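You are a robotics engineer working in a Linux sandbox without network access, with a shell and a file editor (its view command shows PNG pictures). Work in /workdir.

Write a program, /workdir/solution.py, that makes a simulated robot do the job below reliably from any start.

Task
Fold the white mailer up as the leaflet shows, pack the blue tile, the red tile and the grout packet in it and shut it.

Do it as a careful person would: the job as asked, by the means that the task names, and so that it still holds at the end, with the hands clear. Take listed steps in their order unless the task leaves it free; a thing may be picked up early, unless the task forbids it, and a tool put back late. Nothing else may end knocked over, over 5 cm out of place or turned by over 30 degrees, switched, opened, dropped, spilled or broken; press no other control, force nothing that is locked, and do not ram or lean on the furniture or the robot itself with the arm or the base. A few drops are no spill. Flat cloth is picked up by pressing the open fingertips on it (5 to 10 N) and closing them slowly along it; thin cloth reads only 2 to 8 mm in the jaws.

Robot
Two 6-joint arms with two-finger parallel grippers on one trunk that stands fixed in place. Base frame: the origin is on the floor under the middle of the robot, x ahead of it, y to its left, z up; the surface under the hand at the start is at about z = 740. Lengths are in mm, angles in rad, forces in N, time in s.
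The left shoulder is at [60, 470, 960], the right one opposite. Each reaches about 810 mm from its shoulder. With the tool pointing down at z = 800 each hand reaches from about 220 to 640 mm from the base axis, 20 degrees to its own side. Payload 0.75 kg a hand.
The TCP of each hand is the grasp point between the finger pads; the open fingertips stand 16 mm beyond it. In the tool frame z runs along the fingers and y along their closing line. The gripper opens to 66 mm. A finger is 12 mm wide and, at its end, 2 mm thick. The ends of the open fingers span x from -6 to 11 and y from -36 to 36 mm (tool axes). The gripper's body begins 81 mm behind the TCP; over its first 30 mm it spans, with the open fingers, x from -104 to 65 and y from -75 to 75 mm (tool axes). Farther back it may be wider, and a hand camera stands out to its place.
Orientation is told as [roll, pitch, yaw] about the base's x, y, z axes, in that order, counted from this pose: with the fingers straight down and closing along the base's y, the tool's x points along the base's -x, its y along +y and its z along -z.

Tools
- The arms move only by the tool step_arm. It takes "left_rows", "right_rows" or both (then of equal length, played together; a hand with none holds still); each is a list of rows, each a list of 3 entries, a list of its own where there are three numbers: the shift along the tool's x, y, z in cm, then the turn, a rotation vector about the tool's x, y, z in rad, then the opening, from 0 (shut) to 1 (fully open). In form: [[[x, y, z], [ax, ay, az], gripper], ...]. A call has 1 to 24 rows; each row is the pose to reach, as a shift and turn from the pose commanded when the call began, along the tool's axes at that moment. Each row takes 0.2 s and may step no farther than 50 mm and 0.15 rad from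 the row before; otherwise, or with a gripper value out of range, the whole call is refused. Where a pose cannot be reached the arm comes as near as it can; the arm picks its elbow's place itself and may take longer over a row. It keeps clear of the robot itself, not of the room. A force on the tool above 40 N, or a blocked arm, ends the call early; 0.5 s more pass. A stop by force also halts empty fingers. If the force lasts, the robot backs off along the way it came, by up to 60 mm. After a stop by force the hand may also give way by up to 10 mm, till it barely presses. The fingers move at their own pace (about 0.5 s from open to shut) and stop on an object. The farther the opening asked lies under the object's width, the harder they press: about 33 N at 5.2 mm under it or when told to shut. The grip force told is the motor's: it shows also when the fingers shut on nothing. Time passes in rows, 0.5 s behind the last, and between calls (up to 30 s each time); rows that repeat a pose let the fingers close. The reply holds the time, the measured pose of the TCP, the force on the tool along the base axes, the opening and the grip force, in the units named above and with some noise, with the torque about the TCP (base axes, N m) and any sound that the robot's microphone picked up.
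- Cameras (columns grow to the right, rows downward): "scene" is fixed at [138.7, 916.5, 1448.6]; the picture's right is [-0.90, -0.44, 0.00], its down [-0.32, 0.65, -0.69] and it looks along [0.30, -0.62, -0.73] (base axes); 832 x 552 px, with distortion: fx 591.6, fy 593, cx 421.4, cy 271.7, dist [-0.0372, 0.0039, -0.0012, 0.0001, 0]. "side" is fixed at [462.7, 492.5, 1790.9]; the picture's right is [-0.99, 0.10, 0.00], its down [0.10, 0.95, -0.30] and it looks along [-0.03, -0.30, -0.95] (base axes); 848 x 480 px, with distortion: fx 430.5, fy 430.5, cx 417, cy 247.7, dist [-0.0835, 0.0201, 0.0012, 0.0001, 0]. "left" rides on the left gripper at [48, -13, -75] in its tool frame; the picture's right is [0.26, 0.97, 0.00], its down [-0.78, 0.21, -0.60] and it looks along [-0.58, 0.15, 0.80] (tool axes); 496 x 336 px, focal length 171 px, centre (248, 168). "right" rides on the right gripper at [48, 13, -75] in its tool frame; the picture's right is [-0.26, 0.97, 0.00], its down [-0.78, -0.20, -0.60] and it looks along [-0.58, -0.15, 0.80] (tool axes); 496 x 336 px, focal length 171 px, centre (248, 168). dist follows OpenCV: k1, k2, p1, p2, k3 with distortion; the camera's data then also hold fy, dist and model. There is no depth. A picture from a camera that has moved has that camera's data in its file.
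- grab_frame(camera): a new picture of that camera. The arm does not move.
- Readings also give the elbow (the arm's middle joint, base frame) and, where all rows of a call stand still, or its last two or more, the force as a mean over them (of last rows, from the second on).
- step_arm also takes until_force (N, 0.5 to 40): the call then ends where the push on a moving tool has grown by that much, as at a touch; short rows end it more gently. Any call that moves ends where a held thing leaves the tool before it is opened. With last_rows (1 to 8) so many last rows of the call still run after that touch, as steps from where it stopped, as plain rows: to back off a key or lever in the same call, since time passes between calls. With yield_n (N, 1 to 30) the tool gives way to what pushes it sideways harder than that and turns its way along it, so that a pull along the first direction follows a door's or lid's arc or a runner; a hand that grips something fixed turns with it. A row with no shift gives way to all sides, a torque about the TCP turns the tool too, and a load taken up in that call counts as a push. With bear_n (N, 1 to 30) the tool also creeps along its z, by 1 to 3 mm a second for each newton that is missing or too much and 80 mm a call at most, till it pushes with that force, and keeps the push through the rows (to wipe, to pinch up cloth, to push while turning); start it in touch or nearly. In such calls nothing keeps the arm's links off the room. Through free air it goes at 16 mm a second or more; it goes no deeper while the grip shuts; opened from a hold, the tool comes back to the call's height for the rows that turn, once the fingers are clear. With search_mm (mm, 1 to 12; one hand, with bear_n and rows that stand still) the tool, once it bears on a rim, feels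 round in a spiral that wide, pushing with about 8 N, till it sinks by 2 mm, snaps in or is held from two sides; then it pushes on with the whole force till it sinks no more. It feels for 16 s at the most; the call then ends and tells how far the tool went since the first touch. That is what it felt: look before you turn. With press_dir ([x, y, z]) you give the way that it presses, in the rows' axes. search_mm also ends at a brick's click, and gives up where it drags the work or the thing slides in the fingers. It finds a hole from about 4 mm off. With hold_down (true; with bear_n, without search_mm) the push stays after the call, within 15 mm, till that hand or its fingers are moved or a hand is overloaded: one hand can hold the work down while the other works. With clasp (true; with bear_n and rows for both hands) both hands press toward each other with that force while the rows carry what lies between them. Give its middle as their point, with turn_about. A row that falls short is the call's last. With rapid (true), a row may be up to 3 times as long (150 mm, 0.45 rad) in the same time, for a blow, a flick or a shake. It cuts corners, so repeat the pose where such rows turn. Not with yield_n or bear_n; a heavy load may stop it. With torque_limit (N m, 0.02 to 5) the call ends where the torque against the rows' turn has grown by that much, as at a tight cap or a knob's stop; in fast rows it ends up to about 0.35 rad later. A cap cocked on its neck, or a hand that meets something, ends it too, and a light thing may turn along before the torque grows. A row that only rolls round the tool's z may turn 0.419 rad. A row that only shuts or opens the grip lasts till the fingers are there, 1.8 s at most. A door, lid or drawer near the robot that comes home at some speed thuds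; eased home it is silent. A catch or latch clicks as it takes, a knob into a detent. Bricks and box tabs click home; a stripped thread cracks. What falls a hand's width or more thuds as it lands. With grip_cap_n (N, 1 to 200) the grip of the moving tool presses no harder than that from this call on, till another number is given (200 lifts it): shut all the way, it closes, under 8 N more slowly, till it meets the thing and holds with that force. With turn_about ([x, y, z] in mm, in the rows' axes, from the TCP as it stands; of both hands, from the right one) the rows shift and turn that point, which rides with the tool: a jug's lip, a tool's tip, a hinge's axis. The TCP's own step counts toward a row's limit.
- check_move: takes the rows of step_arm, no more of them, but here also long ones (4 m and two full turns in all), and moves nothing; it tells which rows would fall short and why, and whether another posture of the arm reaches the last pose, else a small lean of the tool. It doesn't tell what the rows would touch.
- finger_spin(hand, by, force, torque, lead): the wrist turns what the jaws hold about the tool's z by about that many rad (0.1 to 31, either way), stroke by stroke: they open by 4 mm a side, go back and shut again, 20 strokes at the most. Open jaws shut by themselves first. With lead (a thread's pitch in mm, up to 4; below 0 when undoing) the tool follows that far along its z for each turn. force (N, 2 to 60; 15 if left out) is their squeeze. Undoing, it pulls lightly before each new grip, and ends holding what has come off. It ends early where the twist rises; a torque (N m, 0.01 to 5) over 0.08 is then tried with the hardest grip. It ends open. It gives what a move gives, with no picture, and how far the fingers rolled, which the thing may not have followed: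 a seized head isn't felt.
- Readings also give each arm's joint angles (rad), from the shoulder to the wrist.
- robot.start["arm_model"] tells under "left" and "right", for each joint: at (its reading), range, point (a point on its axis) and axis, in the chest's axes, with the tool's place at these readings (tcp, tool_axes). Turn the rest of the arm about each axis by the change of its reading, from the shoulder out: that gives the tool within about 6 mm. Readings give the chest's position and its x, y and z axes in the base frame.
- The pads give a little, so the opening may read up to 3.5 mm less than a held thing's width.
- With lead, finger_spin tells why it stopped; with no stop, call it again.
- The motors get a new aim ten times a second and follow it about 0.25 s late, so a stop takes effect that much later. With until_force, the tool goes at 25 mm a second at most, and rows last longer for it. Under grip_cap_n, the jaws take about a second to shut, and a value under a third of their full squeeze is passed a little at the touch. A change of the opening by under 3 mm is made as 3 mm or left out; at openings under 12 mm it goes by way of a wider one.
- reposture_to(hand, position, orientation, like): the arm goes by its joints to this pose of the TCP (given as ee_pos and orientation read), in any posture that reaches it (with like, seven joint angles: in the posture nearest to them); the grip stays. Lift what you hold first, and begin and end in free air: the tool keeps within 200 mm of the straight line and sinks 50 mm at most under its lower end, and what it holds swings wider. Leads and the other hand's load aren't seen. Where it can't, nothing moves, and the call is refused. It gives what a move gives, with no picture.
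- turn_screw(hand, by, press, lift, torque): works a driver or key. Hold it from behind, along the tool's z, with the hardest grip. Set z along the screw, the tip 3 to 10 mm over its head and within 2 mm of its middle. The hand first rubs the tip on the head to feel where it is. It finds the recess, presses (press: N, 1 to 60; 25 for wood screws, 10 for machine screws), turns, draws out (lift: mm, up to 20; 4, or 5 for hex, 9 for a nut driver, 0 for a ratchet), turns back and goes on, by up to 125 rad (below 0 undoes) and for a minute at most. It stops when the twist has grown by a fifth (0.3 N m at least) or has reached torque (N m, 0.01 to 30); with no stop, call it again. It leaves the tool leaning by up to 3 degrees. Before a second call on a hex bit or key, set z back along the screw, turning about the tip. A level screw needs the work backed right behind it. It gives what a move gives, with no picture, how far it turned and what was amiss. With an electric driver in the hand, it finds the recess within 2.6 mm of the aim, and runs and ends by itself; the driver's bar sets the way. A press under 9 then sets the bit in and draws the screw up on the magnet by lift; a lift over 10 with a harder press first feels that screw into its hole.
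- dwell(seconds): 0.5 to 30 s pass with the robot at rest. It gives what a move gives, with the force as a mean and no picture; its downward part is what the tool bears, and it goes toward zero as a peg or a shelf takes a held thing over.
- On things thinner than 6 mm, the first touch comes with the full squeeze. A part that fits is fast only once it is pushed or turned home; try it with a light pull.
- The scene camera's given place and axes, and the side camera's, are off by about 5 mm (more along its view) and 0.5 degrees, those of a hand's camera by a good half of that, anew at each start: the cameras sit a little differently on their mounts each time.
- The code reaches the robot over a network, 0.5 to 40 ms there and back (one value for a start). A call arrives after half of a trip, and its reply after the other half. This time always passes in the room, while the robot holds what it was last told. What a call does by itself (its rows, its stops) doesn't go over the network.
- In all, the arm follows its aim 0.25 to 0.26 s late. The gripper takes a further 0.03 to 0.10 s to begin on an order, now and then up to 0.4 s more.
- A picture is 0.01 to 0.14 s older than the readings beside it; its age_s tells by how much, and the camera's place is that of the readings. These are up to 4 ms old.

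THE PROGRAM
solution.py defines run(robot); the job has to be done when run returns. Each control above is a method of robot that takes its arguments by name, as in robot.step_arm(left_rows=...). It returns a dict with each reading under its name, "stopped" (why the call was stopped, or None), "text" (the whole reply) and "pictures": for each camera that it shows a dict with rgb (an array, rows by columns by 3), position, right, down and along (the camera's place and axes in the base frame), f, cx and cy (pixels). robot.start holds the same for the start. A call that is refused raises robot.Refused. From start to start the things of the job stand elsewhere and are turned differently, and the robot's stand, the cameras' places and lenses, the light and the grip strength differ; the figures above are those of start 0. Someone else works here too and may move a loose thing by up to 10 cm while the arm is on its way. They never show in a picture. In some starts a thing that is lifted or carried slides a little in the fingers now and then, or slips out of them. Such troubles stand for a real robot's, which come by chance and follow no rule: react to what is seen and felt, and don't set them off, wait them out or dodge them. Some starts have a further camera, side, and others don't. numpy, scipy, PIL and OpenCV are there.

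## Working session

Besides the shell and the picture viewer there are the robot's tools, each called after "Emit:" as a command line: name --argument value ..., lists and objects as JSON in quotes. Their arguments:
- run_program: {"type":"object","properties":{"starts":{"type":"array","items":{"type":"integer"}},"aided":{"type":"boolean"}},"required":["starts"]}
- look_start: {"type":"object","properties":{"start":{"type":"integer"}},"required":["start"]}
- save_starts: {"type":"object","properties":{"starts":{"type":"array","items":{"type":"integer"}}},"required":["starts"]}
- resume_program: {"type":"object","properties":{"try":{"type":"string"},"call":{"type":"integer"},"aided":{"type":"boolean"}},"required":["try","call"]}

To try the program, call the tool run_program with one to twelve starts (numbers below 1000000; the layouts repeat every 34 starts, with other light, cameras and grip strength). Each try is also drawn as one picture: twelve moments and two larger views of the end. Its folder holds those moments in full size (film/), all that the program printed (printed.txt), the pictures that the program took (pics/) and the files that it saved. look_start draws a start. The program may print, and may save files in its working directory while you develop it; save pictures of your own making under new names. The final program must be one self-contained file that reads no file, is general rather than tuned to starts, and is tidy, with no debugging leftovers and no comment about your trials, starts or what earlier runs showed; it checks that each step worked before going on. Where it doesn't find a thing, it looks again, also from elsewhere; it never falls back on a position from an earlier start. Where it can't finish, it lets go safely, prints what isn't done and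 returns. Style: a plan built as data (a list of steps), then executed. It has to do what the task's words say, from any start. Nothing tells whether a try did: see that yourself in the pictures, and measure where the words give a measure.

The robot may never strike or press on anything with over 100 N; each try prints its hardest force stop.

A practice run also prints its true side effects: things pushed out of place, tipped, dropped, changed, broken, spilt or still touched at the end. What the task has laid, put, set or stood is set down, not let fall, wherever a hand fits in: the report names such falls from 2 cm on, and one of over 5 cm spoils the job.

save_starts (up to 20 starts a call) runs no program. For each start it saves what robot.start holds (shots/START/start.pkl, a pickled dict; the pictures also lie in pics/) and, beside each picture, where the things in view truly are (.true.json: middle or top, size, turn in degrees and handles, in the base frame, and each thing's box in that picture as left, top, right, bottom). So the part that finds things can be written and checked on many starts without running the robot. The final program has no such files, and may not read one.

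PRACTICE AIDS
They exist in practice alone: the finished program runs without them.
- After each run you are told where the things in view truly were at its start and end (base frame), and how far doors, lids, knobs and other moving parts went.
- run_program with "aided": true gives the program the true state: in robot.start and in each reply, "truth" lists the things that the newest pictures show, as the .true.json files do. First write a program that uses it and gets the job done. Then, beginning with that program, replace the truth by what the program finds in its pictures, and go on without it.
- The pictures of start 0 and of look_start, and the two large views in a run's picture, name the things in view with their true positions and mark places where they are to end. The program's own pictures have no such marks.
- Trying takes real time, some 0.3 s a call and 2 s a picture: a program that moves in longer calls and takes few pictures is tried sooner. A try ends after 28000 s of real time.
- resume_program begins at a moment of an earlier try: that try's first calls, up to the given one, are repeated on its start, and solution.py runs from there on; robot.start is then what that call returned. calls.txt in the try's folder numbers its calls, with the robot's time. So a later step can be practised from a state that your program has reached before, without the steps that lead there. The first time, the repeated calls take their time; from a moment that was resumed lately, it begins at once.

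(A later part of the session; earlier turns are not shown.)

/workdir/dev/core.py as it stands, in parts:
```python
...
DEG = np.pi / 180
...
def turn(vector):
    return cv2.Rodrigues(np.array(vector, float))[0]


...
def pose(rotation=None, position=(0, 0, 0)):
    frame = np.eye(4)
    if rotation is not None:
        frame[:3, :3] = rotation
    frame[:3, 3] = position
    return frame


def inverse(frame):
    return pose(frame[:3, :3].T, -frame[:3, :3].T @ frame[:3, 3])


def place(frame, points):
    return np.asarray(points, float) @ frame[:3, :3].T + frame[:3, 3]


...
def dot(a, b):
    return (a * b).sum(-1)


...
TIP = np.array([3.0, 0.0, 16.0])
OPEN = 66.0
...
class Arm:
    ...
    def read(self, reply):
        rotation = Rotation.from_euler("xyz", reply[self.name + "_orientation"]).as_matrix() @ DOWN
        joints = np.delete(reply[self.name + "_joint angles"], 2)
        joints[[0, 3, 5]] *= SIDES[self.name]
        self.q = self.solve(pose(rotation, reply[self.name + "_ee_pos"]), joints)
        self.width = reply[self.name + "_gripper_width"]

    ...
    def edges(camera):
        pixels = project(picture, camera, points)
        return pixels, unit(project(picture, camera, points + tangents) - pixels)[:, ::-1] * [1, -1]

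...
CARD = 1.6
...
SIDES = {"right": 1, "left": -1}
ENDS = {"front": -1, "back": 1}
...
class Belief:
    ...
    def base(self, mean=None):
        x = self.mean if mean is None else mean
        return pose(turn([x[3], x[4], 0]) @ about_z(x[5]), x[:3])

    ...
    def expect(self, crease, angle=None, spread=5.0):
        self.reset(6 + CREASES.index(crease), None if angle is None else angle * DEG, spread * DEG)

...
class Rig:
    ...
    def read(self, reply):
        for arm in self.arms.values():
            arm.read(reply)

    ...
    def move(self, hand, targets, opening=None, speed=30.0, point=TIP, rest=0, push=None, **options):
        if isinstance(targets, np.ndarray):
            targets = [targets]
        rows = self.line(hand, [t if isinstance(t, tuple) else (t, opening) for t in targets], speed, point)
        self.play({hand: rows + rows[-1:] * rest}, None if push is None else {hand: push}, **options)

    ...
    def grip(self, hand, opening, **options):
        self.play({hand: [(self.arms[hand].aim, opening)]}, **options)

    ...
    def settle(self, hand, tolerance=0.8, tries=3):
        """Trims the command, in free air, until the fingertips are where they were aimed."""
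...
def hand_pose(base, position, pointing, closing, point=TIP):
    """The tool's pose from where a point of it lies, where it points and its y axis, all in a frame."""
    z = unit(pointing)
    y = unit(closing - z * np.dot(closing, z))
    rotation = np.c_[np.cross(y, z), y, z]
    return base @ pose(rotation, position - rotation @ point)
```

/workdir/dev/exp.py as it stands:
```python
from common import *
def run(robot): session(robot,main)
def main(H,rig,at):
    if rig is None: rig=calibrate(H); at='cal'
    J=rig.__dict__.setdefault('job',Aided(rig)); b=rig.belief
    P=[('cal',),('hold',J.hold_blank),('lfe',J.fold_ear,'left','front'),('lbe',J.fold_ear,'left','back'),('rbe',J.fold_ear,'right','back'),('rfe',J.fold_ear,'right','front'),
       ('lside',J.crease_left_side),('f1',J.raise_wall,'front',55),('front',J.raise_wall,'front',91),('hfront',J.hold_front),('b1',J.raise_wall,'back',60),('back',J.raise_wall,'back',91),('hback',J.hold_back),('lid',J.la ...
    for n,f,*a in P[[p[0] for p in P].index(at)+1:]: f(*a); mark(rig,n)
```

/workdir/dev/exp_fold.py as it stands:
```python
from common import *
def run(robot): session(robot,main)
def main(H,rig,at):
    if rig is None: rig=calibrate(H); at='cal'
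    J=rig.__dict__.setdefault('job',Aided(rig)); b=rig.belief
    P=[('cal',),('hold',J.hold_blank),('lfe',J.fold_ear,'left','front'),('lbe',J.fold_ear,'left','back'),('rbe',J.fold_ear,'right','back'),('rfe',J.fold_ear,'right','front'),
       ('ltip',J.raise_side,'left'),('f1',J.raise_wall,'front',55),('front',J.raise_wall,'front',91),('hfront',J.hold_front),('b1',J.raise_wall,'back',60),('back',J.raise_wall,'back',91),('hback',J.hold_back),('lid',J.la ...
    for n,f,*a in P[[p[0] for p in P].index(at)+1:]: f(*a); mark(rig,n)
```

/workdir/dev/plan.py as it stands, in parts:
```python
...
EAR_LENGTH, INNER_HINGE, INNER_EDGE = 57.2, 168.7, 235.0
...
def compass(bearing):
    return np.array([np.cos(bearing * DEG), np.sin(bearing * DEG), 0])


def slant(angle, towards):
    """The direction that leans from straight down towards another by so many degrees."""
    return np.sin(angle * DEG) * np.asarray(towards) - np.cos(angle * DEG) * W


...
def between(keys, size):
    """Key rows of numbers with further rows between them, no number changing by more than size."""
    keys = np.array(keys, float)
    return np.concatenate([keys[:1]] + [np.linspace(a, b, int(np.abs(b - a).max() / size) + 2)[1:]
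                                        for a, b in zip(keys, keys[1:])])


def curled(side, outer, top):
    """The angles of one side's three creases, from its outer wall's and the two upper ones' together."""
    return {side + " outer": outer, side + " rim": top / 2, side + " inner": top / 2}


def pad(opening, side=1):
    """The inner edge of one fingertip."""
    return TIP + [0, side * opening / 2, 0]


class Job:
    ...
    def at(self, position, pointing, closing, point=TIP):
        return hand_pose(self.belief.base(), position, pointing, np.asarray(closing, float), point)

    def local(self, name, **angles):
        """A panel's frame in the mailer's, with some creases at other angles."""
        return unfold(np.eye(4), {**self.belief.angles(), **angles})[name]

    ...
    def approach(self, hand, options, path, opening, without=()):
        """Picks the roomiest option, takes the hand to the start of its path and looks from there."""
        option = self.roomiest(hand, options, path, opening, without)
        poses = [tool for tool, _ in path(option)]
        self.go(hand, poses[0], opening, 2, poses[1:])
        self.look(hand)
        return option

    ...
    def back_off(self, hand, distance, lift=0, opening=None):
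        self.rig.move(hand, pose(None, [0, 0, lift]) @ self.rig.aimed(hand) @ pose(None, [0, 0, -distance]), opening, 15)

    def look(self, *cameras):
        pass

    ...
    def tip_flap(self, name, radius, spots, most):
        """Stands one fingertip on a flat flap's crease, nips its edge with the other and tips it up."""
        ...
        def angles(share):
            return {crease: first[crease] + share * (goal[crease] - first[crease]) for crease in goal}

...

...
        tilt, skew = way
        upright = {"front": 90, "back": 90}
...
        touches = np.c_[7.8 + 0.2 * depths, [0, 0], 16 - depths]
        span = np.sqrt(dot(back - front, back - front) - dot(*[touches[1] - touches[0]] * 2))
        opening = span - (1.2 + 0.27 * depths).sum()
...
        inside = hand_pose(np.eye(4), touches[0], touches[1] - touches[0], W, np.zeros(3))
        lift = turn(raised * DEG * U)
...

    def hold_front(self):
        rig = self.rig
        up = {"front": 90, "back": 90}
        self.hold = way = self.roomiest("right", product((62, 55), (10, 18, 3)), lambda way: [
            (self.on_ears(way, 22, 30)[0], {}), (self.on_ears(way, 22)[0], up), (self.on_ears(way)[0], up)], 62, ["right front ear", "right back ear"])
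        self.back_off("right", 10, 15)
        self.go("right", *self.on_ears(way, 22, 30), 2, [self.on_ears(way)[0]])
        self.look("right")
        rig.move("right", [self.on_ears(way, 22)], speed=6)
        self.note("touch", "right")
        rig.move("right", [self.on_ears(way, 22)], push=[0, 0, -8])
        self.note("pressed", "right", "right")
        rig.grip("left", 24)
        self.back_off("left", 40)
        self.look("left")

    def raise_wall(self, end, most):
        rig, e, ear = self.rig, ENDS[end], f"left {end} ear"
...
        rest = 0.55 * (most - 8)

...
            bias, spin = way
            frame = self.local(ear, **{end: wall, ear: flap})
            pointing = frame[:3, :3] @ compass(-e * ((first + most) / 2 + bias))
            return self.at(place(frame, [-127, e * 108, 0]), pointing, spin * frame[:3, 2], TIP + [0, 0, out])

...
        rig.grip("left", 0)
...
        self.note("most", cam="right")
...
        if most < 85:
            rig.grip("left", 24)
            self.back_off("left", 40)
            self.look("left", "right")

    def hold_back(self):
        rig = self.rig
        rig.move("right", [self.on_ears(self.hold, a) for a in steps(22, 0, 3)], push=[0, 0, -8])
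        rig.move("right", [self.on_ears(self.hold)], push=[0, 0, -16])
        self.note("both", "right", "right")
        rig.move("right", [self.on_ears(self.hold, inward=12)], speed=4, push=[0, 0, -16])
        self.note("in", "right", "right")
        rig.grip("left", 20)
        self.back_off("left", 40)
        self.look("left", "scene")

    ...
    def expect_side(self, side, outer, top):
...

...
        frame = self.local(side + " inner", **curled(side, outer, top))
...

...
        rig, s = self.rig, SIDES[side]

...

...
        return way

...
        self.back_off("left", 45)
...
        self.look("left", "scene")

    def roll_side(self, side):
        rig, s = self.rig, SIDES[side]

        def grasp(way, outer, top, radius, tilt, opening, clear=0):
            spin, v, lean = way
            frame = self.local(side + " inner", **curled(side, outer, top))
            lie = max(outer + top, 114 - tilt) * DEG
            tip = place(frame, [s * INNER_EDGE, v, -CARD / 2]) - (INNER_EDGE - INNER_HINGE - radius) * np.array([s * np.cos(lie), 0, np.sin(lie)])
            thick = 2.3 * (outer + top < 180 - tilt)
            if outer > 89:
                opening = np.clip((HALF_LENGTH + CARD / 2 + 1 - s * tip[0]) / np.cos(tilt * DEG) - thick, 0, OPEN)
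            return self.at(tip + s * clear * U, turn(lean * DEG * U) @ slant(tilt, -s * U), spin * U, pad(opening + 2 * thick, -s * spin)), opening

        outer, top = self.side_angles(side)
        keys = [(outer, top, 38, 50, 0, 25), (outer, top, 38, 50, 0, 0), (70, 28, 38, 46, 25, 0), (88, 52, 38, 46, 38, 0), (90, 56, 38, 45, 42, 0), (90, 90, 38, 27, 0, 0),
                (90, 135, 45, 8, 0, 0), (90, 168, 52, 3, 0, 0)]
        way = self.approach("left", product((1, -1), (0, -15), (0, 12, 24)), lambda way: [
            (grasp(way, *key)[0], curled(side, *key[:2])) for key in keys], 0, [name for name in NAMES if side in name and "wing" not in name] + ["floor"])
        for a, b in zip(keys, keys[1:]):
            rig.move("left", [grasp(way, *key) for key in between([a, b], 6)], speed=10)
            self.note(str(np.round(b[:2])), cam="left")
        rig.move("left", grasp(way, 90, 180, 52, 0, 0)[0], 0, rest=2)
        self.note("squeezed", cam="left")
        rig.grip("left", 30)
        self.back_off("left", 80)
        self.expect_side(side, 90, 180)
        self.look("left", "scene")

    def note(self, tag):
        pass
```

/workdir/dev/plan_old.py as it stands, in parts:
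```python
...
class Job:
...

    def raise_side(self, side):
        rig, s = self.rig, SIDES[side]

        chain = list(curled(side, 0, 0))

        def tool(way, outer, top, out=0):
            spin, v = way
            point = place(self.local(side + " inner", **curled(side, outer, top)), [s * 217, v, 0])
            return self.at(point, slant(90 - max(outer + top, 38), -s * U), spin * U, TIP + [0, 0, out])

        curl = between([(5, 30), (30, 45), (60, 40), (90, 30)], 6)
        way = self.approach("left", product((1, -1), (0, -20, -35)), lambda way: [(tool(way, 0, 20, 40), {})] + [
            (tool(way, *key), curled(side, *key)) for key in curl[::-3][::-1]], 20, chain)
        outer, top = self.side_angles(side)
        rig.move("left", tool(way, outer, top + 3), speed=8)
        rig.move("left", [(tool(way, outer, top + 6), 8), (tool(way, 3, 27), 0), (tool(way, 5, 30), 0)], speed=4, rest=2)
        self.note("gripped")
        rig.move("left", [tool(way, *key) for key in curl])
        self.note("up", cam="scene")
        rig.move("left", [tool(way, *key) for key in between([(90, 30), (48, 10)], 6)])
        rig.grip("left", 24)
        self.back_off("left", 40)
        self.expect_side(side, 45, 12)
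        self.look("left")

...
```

Emit:
resume_program --try "035_start5" --call 182 --aided true

```text
start 5: the program ran to its end; ended at 366 s after 25 calls; force stops 0; side effects: sample box right back ear is still touched; sample box left inner is still touched; sample box right front ear is still touched; picture: runs/038_start5/film.png
truly, at the start (base frame, mm): white mailer middle [388.0, 224.0, 741.0], turned -92.0 degrees; blue tile middle [483.0, -228.0, 757.0], turned -29.0 degrees; white mailer inside top [392.0, 223.0, 742.0], turned -92.0 degrees; red tile middle [528.0, -156.0, 757.0], turned -29.0 degrees; grout packet middle [572.0, -84.0, 758.0], turned -34.0 degrees; sample board middle [528.0, -156.0, 744.0], turned -31.0 degrees; white mailer right inner wall middle [380.0, 22.0, 741.0], turned to 0.0 degrees (shut 90.0, open 0.0); white mailer right front ear middle [290.0, 106.0, 741.0], turned to -0.0 degrees (shut 90.0, open 0.0); white mailer front wall middle [293.0, 227.0, 741.0], turned to 0.0 degrees (shut 90.0, open 0.0); white mailer right outer wall middle [383.0, 94.0, 741.0], turned to 0.0 degrees (shut 90.0, open 0.0); white mailer right wall top middle [381.0, 57.0, 741.0], turned to 0.0 degrees (shut 90.0, open 0.0); white mailer right back ear middle [477.0, 99.0, 741.0], turned to 0.0 degrees (shut 90.0, open 0.0); white mailer back wall middle [483.0, 220.0, 741.0], turned to -0.0 degrees (shut 90.0, open 0.0); white mailer left front ear middle [299.0, 348.0, 741.0], turned to -0.0 degrees (shut 90.0, open 0.0); white mailer left outer wall middle [392.0, 353.0, 741.0], turned to -0.0 degrees (shut 90.0, open 0.0); white mailer left wall top middle [394.0, 390.0, 741.0], turned to 0.0 degrees (shut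 90.0, open 0.0)
truly, at the end (base frame, mm): white mailer middle [389.0, 224.0, 741.0], turned -93.0 degrees; blue tile middle [483.0, -228.0, 757.0], turned -29.0 degrees; white mailer inside top [393.0, 224.0, 742.0], turned -93.0 degrees; red tile middle [528.0, -156.0, 757.0], turned -29.0 degrees; grout packet middle [572.0, -84.0, 758.0], turned -34.0 degrees; white mailer left inner wall middle [397.0, 370.0, 835.0], turned to 8.6 degrees (shut 90.0, open 0.0); white mailer right back ear middle [420.0, 140.0, 773.0], turned to 113.0 degrees (shut 90.0, open 0.0); white mailer left wall top middle [396.0, 358.0, 801.0], turned to 4.9 degrees (shut 90.0, open 0.0); white mailer right front ear middle [345.0, 132.0, 778.0], turned to 88.5 degrees (shut 90.0, open 0.0); white mailer right outer wall middle [383.0, 94.0, 741.0], turned to 0.6 degrees (shut 90.0, open 0.0); white mailer left outer wall middle [395.0, 338.0, 770.0], turned to 57.0 degrees (shut 90.0, open 0.0); white mailer back wall middle [449.0, 221.0, 775.0], turned to 91.7 degrees (shut 90.0, open 0.0); white mailer left lid wing middle [495.0, 332.0, 855.0], turned to 0.5 degrees (shut 90.0, open 0.0); white mailer left front ear middle [354.0, 323.0, 779.0], turned to 81.1 degrees (shut 90.0, open 0.0); white mailer right lid wing middle [483.0, 105.0, 855.0], turned to 1.2 degrees (shut 90.0, open 0.0); white mailer left back ear middle [427.0, 316.0, 773.0], turned to 88.9 degrees (shut 90.0, open 0.0)
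truly, parts that move: white mailer right inner wall turns from 90 (shut) to 0 (open) degrees: 0 at the start, 0 to 0.1 on the way, 0.1 at the end; white mailer right front ear turns from 90 (shut) to 0 (open) degrees: -0 at the start, -0 to 98.2 on the way, 88.5 at the end; white mailer front wall turns from 90 (shut) to 0 (open) degrees: 0 at the start, 0 to 90 on the way, 79.2 at the end; white mailer right outer wall turns from 90 (shut) to 0 (open) degrees: 0 at the start, 0 to 2.5 on the way, 0.6 at the end; white mailer right wall top turns from 90 (shut) to 0 (open) degrees: 0 at the start, 0 to 0.1 on the way, 0.1 at the end; white mailer right back ear turns from 90 (shut) to 0 (open) degrees: 0 at the start, 0 to 114.7 on the way, 113 at the end; white mailer back wall turns from 90 (shut) to 0 (open) degrees: -0 at the start, -0 to 91.8 on the way, 91.7 at the end; white mailer left front ear turns from 90 (shut) to 0 (open) degrees: -0 at the start, -0 to 81.1 on the way, 81.1 at the end
```

```bash
cd /workdir; N=110 ./last 4 .6 | cut -c1-190 | grep -v "gripped"
```

```text
12:56
182 resumed 035_start5 lid 0.4
185 look (176/231) | T 390 224 741 -93 t0 F=89 B=92 L=-44 ro=1 rw=1 rfe=98 rbe=112 lr=1 li=10
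187 under at [-193.2   -0.5   38.8] miss [3.5 0.5 0.9] g 40.2 F [-3  8 -8] | T 390 224 741 -93 t0 F=89 B=92 rw=1 rfe=98 rbe=112 lo=1 lr=10 li=21 lfe=75 lbe=75
189 grip at [-201.5   -0.4   27.2] miss [0.5 0.4 0.6] g 0.8 F [ 5 -7  3] | T 390 224 741 -93 t0 F=89 B=92 rw=1 rfe=98 rbe=112 lr=14 li=23 lbe=75
191 8 at [-200.5   -1.    36.8] miss [0.3 1.  0.8] g 0.8 F [-2  9 -8] | T 389 224 742 -93 t0 F=90 B=90 rw=1 rfe=98 rbe=113 lo=6 lr=13 li=19 lbe=75
193 14 at [-199.6   -1.    43.1] miss [0.9 1.  1.7] g 0.8 F [ -1   7 -10] | T 389 224 742 -93 t1 F=89 B=90 ro=1 rw=1 rfe=96 rbe=113 lo=9 lr=12 li=17 lbe=76
195 20 at [-198.4   -0.9   49.7] miss [1.9 0.9 2.2] g 0.8 F [-2  7 -9] | T 389 224 743 -93 t1 F=87 B=89 ro=1 rw=1 rfe=93 rbe=113 lo=13 lr=10 li=14 lbe=76
197 26 at [-196.6   -1.4   57.1] miss [2.9 1.4 1.6] g 0.8 F [ -3   7 -10] | T 389 224 744 -93 t2 F=85 B=88 ro=2 rw=1 rfe=91 rbe=114 lo=17 lr=9 li=12 lbe=77
199 32 at [-192.5   -1.2   66. ] miss [4.4 1.2 1.5] g 0.8 F [-4  6 -8] | T 389 224 745 -93 t2 F=84 B=88 ro=2 rw=1 rfe=90 rbe=114 lo=21 lr=9 li=11 lbe=78
201 38 at [-186.6   -1.7   75.4] miss [6.  1.7 1.3] g 0.8 F [-4  6 -7] | T 389 224 745 -93 t2 F=83 B=87 ro=2 rw=1 rfe=89 rbe=115 lo=26 lr=9 li=12 lfe=75 lbe=79
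203 44 at [-175.9   -0.7   83.6] miss [3.7 0.7 1.5] g 0.8 F [-3  6 -6] | T 389 224 742 -93 t1 F=80 B=91 ro=2 rw=1 rfe=88 rbe=113 lo=39 lr=6 li=9 lfe=75 lbe=88
205 52 at [-163.    -0.6   93.9] miss [3.3 0.6 1.1] g 0.8 F [-2  6 -7] | T 389 224 742 -93 t0 B=92 ro=1 rw=1 rfe=88 rbe=113 lo=48 lr=5 li=9 lfe=78 lbe=89
207 60 at [-148.4   -0.5  102.5] miss [2.4 0.5 0.5] g 0.8 F [-2  3 -4] | T 389 224 741 -93 t0 B=92 ro=1 rw=1 rfe=88 rbe=113 lo=57 lr=5 li=9 lfe=81 lbe=89
```

```bash
cd /workdir
cd dev; python3 - <<'E'
s=open('plan.py').read()
a=s.index('    def on_ears'); b=s.index('    def hold_front')
s=s[:a]+'''    def on_ears(self, way, raised=0.0, height=0.0, inward=0.0):
        """The pose and opening in which a hand's fingers lie across the right ears' top edges."""
        tilt, skew = way
        upright = {"front": 90, "back": 90}
        front, back = (place(self.local(f"right {end} ear", **upright), [117, e * 125.9, 0]) for end, e in ENDS.items())
        depths, s = np.array([14 + skew, 14]), np.sign(tilt)
        touches = np.c_[7.8 + 0.2 * depths, [0, 0], 16 - depths]
        span = np.sqrt(dot(back - front, back - front) - dot(*[touches[1] - touches[0]] * 2))
        opening = span - (1.2 + 0.27 * depths).sum()
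        touches[:, 1] = (opening / 2 + 1.2 + 0.27 * depths) * [s, -s]
        inside = hand_pose(np.eye(4), touches[0], touches[1] - touches[0], W, np.zeros(3))
        lift = turn(raised * DEG * U)
        return self.at(front + [-inward, 0, height], lift @ (back - front), lift @ slant(tilt, -U), np.zeros(3)) @ inverse(inside), min(opening, OPEN)

'''+s[b:]
s=s.replace('''(self.on_ears(way)[0], up)], 48,''','''(self.on_ears(way)[0], up)], 62,''').replace("product((62, 55), (15, 25, 5))","product((62, 55), (10, 18, 3))")
s=s.replace("pose(None, -18 * self.belief.base()[:3, 0]) @ self.on_ears(self.hold)[0]","[self.on_ears(self.hold, inward=12)]")
a=s.index('    def raise_wall'); b=s.index('    def hold_back')
s=s[:a]+'''    def raise_wall(self, end, most):
        rig, e, ear = self.rig, ENDS[end], f"left {end} ear"
        first, free = self.belief.angles()[end], self.belief.angles()[ear]
        rest = 0.55 * (most - 8)

        def tool(way, wall, flap, out=0):
            bias, spin = way
            frame = self.local(ear, **{end: wall, ear: flap})
            pointing = frame[:3, :3] @ compass(-e * ((first + most) / 2 + bias))
            return self.at(place(frame, [-127, e * 108, 0]), pointing, spin * frame[:3, 2], TIP + [0, 0, out])

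        keys = [(first, free), (first + 25, 95), (most, 95)] + [(rest + 12, 95), (rest, free)] * (most < 85)
        way = self.approach("left", product((0, -7, 7, -14, 14, -22), (1, -1)), lambda way: [(tool(way, first, free, 40), {})] + [
            (tool(way, *key), {end: key[0], ear: key[1]}) for key in between(keys, 15)], 24, [ear])
        keys[0] = self.belief.angles()[end], self.belief.angles()[ear]
        rig.move("left", tool(way, *keys[0]), speed=10)
        rig.grip("left", 0)
        rig.move("left", [tool(way, *key) for key in between(keys, 5)])
        self.note("most", cam="right")
        self.belief.expect(end, keys[-1][0])
        if most < 85:
            rig.grip("left", 24)
            self.back_off("left", 40)
            self.look("left", "right")

'''+s[b:]
a=s.index('    def raise_side'); b=s.index('    def roll_side')
s=s[:a]+'''    def on_side(self, side, way, outer, top, opening=0.0, tilt=None):
        """The pose and opening with the lower fingertip on the outer face of a side's inner wall."""
        (spin, v, yaw), s = way, SIDES[side]
        frame = self.local(side + " inner", **curled(side, outer, top))
        lie = turn(-s * (outer + top if tilt is None else 90 - tilt) * DEG * V)
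        return self.at(place(frame, [s * 210, v, -CARD / 2]), lie @ (compass(yaw) * [-s, 1, 1]), spin * lie[:, 2],
                       pad(max(opening, CARD), -spin)), opening

    def take_side(self, side, options, keys):
        """Slips a finger under a side's raised edge and grips its inner wall by the faces."""
        rig, s = self.rig, SIDES[side]

        def under(way, u, w):
            tool = self.on_side(side, way, 0, 40, 40)[0]
            shift = place(self.belief.base(), [s * u, way[1], w]) - place(tool, pad(40, -way[0]))
            return pose(None, shift) @ tool

        way = self.approach(side, options, lambda way: [(under(way, 255, 25), {}), (under(way, 240, 3), {})] + [
            (self.on_side(side, way, *key)[0], curled(side, *key[:2])) for key in keys], 40, curled(side, 0, 0))
        rig.move(side, under(way, 245, 3.3), speed=8, rest=1)
        rig.settle(side)
        self.note("low", side)
        rig.move(side, [under(way, 230, 3.3), under(way, 215, 12), self.on_side(side, way, 0, 40, 40)], speed=5)
        self.note("under", side, side)
        rig.move(side, [self.on_side(side, way, 0, 40, opening) for opening in (20, 0)], rest=2)
        self.note("grip", side, side)
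        return way

    def crease_left_side(self):
        self.tip_flap("left inner", INNER_EDGE - INNER_HINGE, (0, -10), 30)
        keys = [(0, 40), (28, 12), (108, 24), (53, 8)]
        way = self.take_side("left", product((1, -1), (0,), (0, 15)), between(keys, 25))
        self.rig.move("left", [self.on_side("left", way, *key) for key in between(keys, 6)])
        self.rig.grip("left", 24)
        self.back_off("left", 45)
        self.expect_side("left", *keys[-1])
        self.look("left", "scene")

'''+s[b:]
s=s.replace("(35, 52, 38, 46, 0, 0), (60, 64, 38, 46, 25, 0), (88, 74, 38, 40, 42, 0), (90, 76,","(70, 28, 38, 46, 25, 0), (88, 52, 38, 46, 38, 0), (90, 56,").replace("(outer, top, 38, 40, 0, 25), (outer, top, 38, 40, 0, 0)","(outer, top, 38, 50, 0, 25), (outer, top, 38, 50, 0, 0)").replace("(90, 56, 38, 40, 42, 0)","(90, 56, 38, 45, 42, 0)")
open('plan.py','w').write(s)
s=open('exp_fold.py').read()
s=s.replace("('ltip',J.raise_side,'left')","('lside',J.crease_left_side)").replace("('more',J.swing_flap,'left inner',-235,(0,),curled('left',30,62),30),","")
open('exp.py','w').write(s)
E
python3 dry.py 5 26 rfe | cut -c1-190 | tail; grep chose /tmp/dry/log.txt
```

```text
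call 104
  ! raise_wall:241 left gap 15 body 73 jump 0.69 [-0.6  0.1  1.7 -0.8  0.  -0.5] [-0.3  0.6  2.7  0.1  1.4  0.3]
  ! go:102 left gap 13 body 113 jump 0.54 [-0.7 -0.5  2.2 -0.3  0.3 -2.6] [-0.3  0.1  2.8  1.8  1.  -0.1]
  ! raise_wall:239 left gap -inf body 80 jump 6.18 [-0.7 -0.2  2.8  1.8  0.3 -3.1] [-0.7  0.1  2.8  2.4  0.3  3.1]
  File " play:713 < checked:34 < move:752 < raise_wall:239 < main:8 Failure('the left arm cannot reach that far')

104 chose 20 (-10, 1)
113 chose 19 (-1, 0, 0)
126 chose 4 (-7, -1)
134 chose 4 (0, -1)
```

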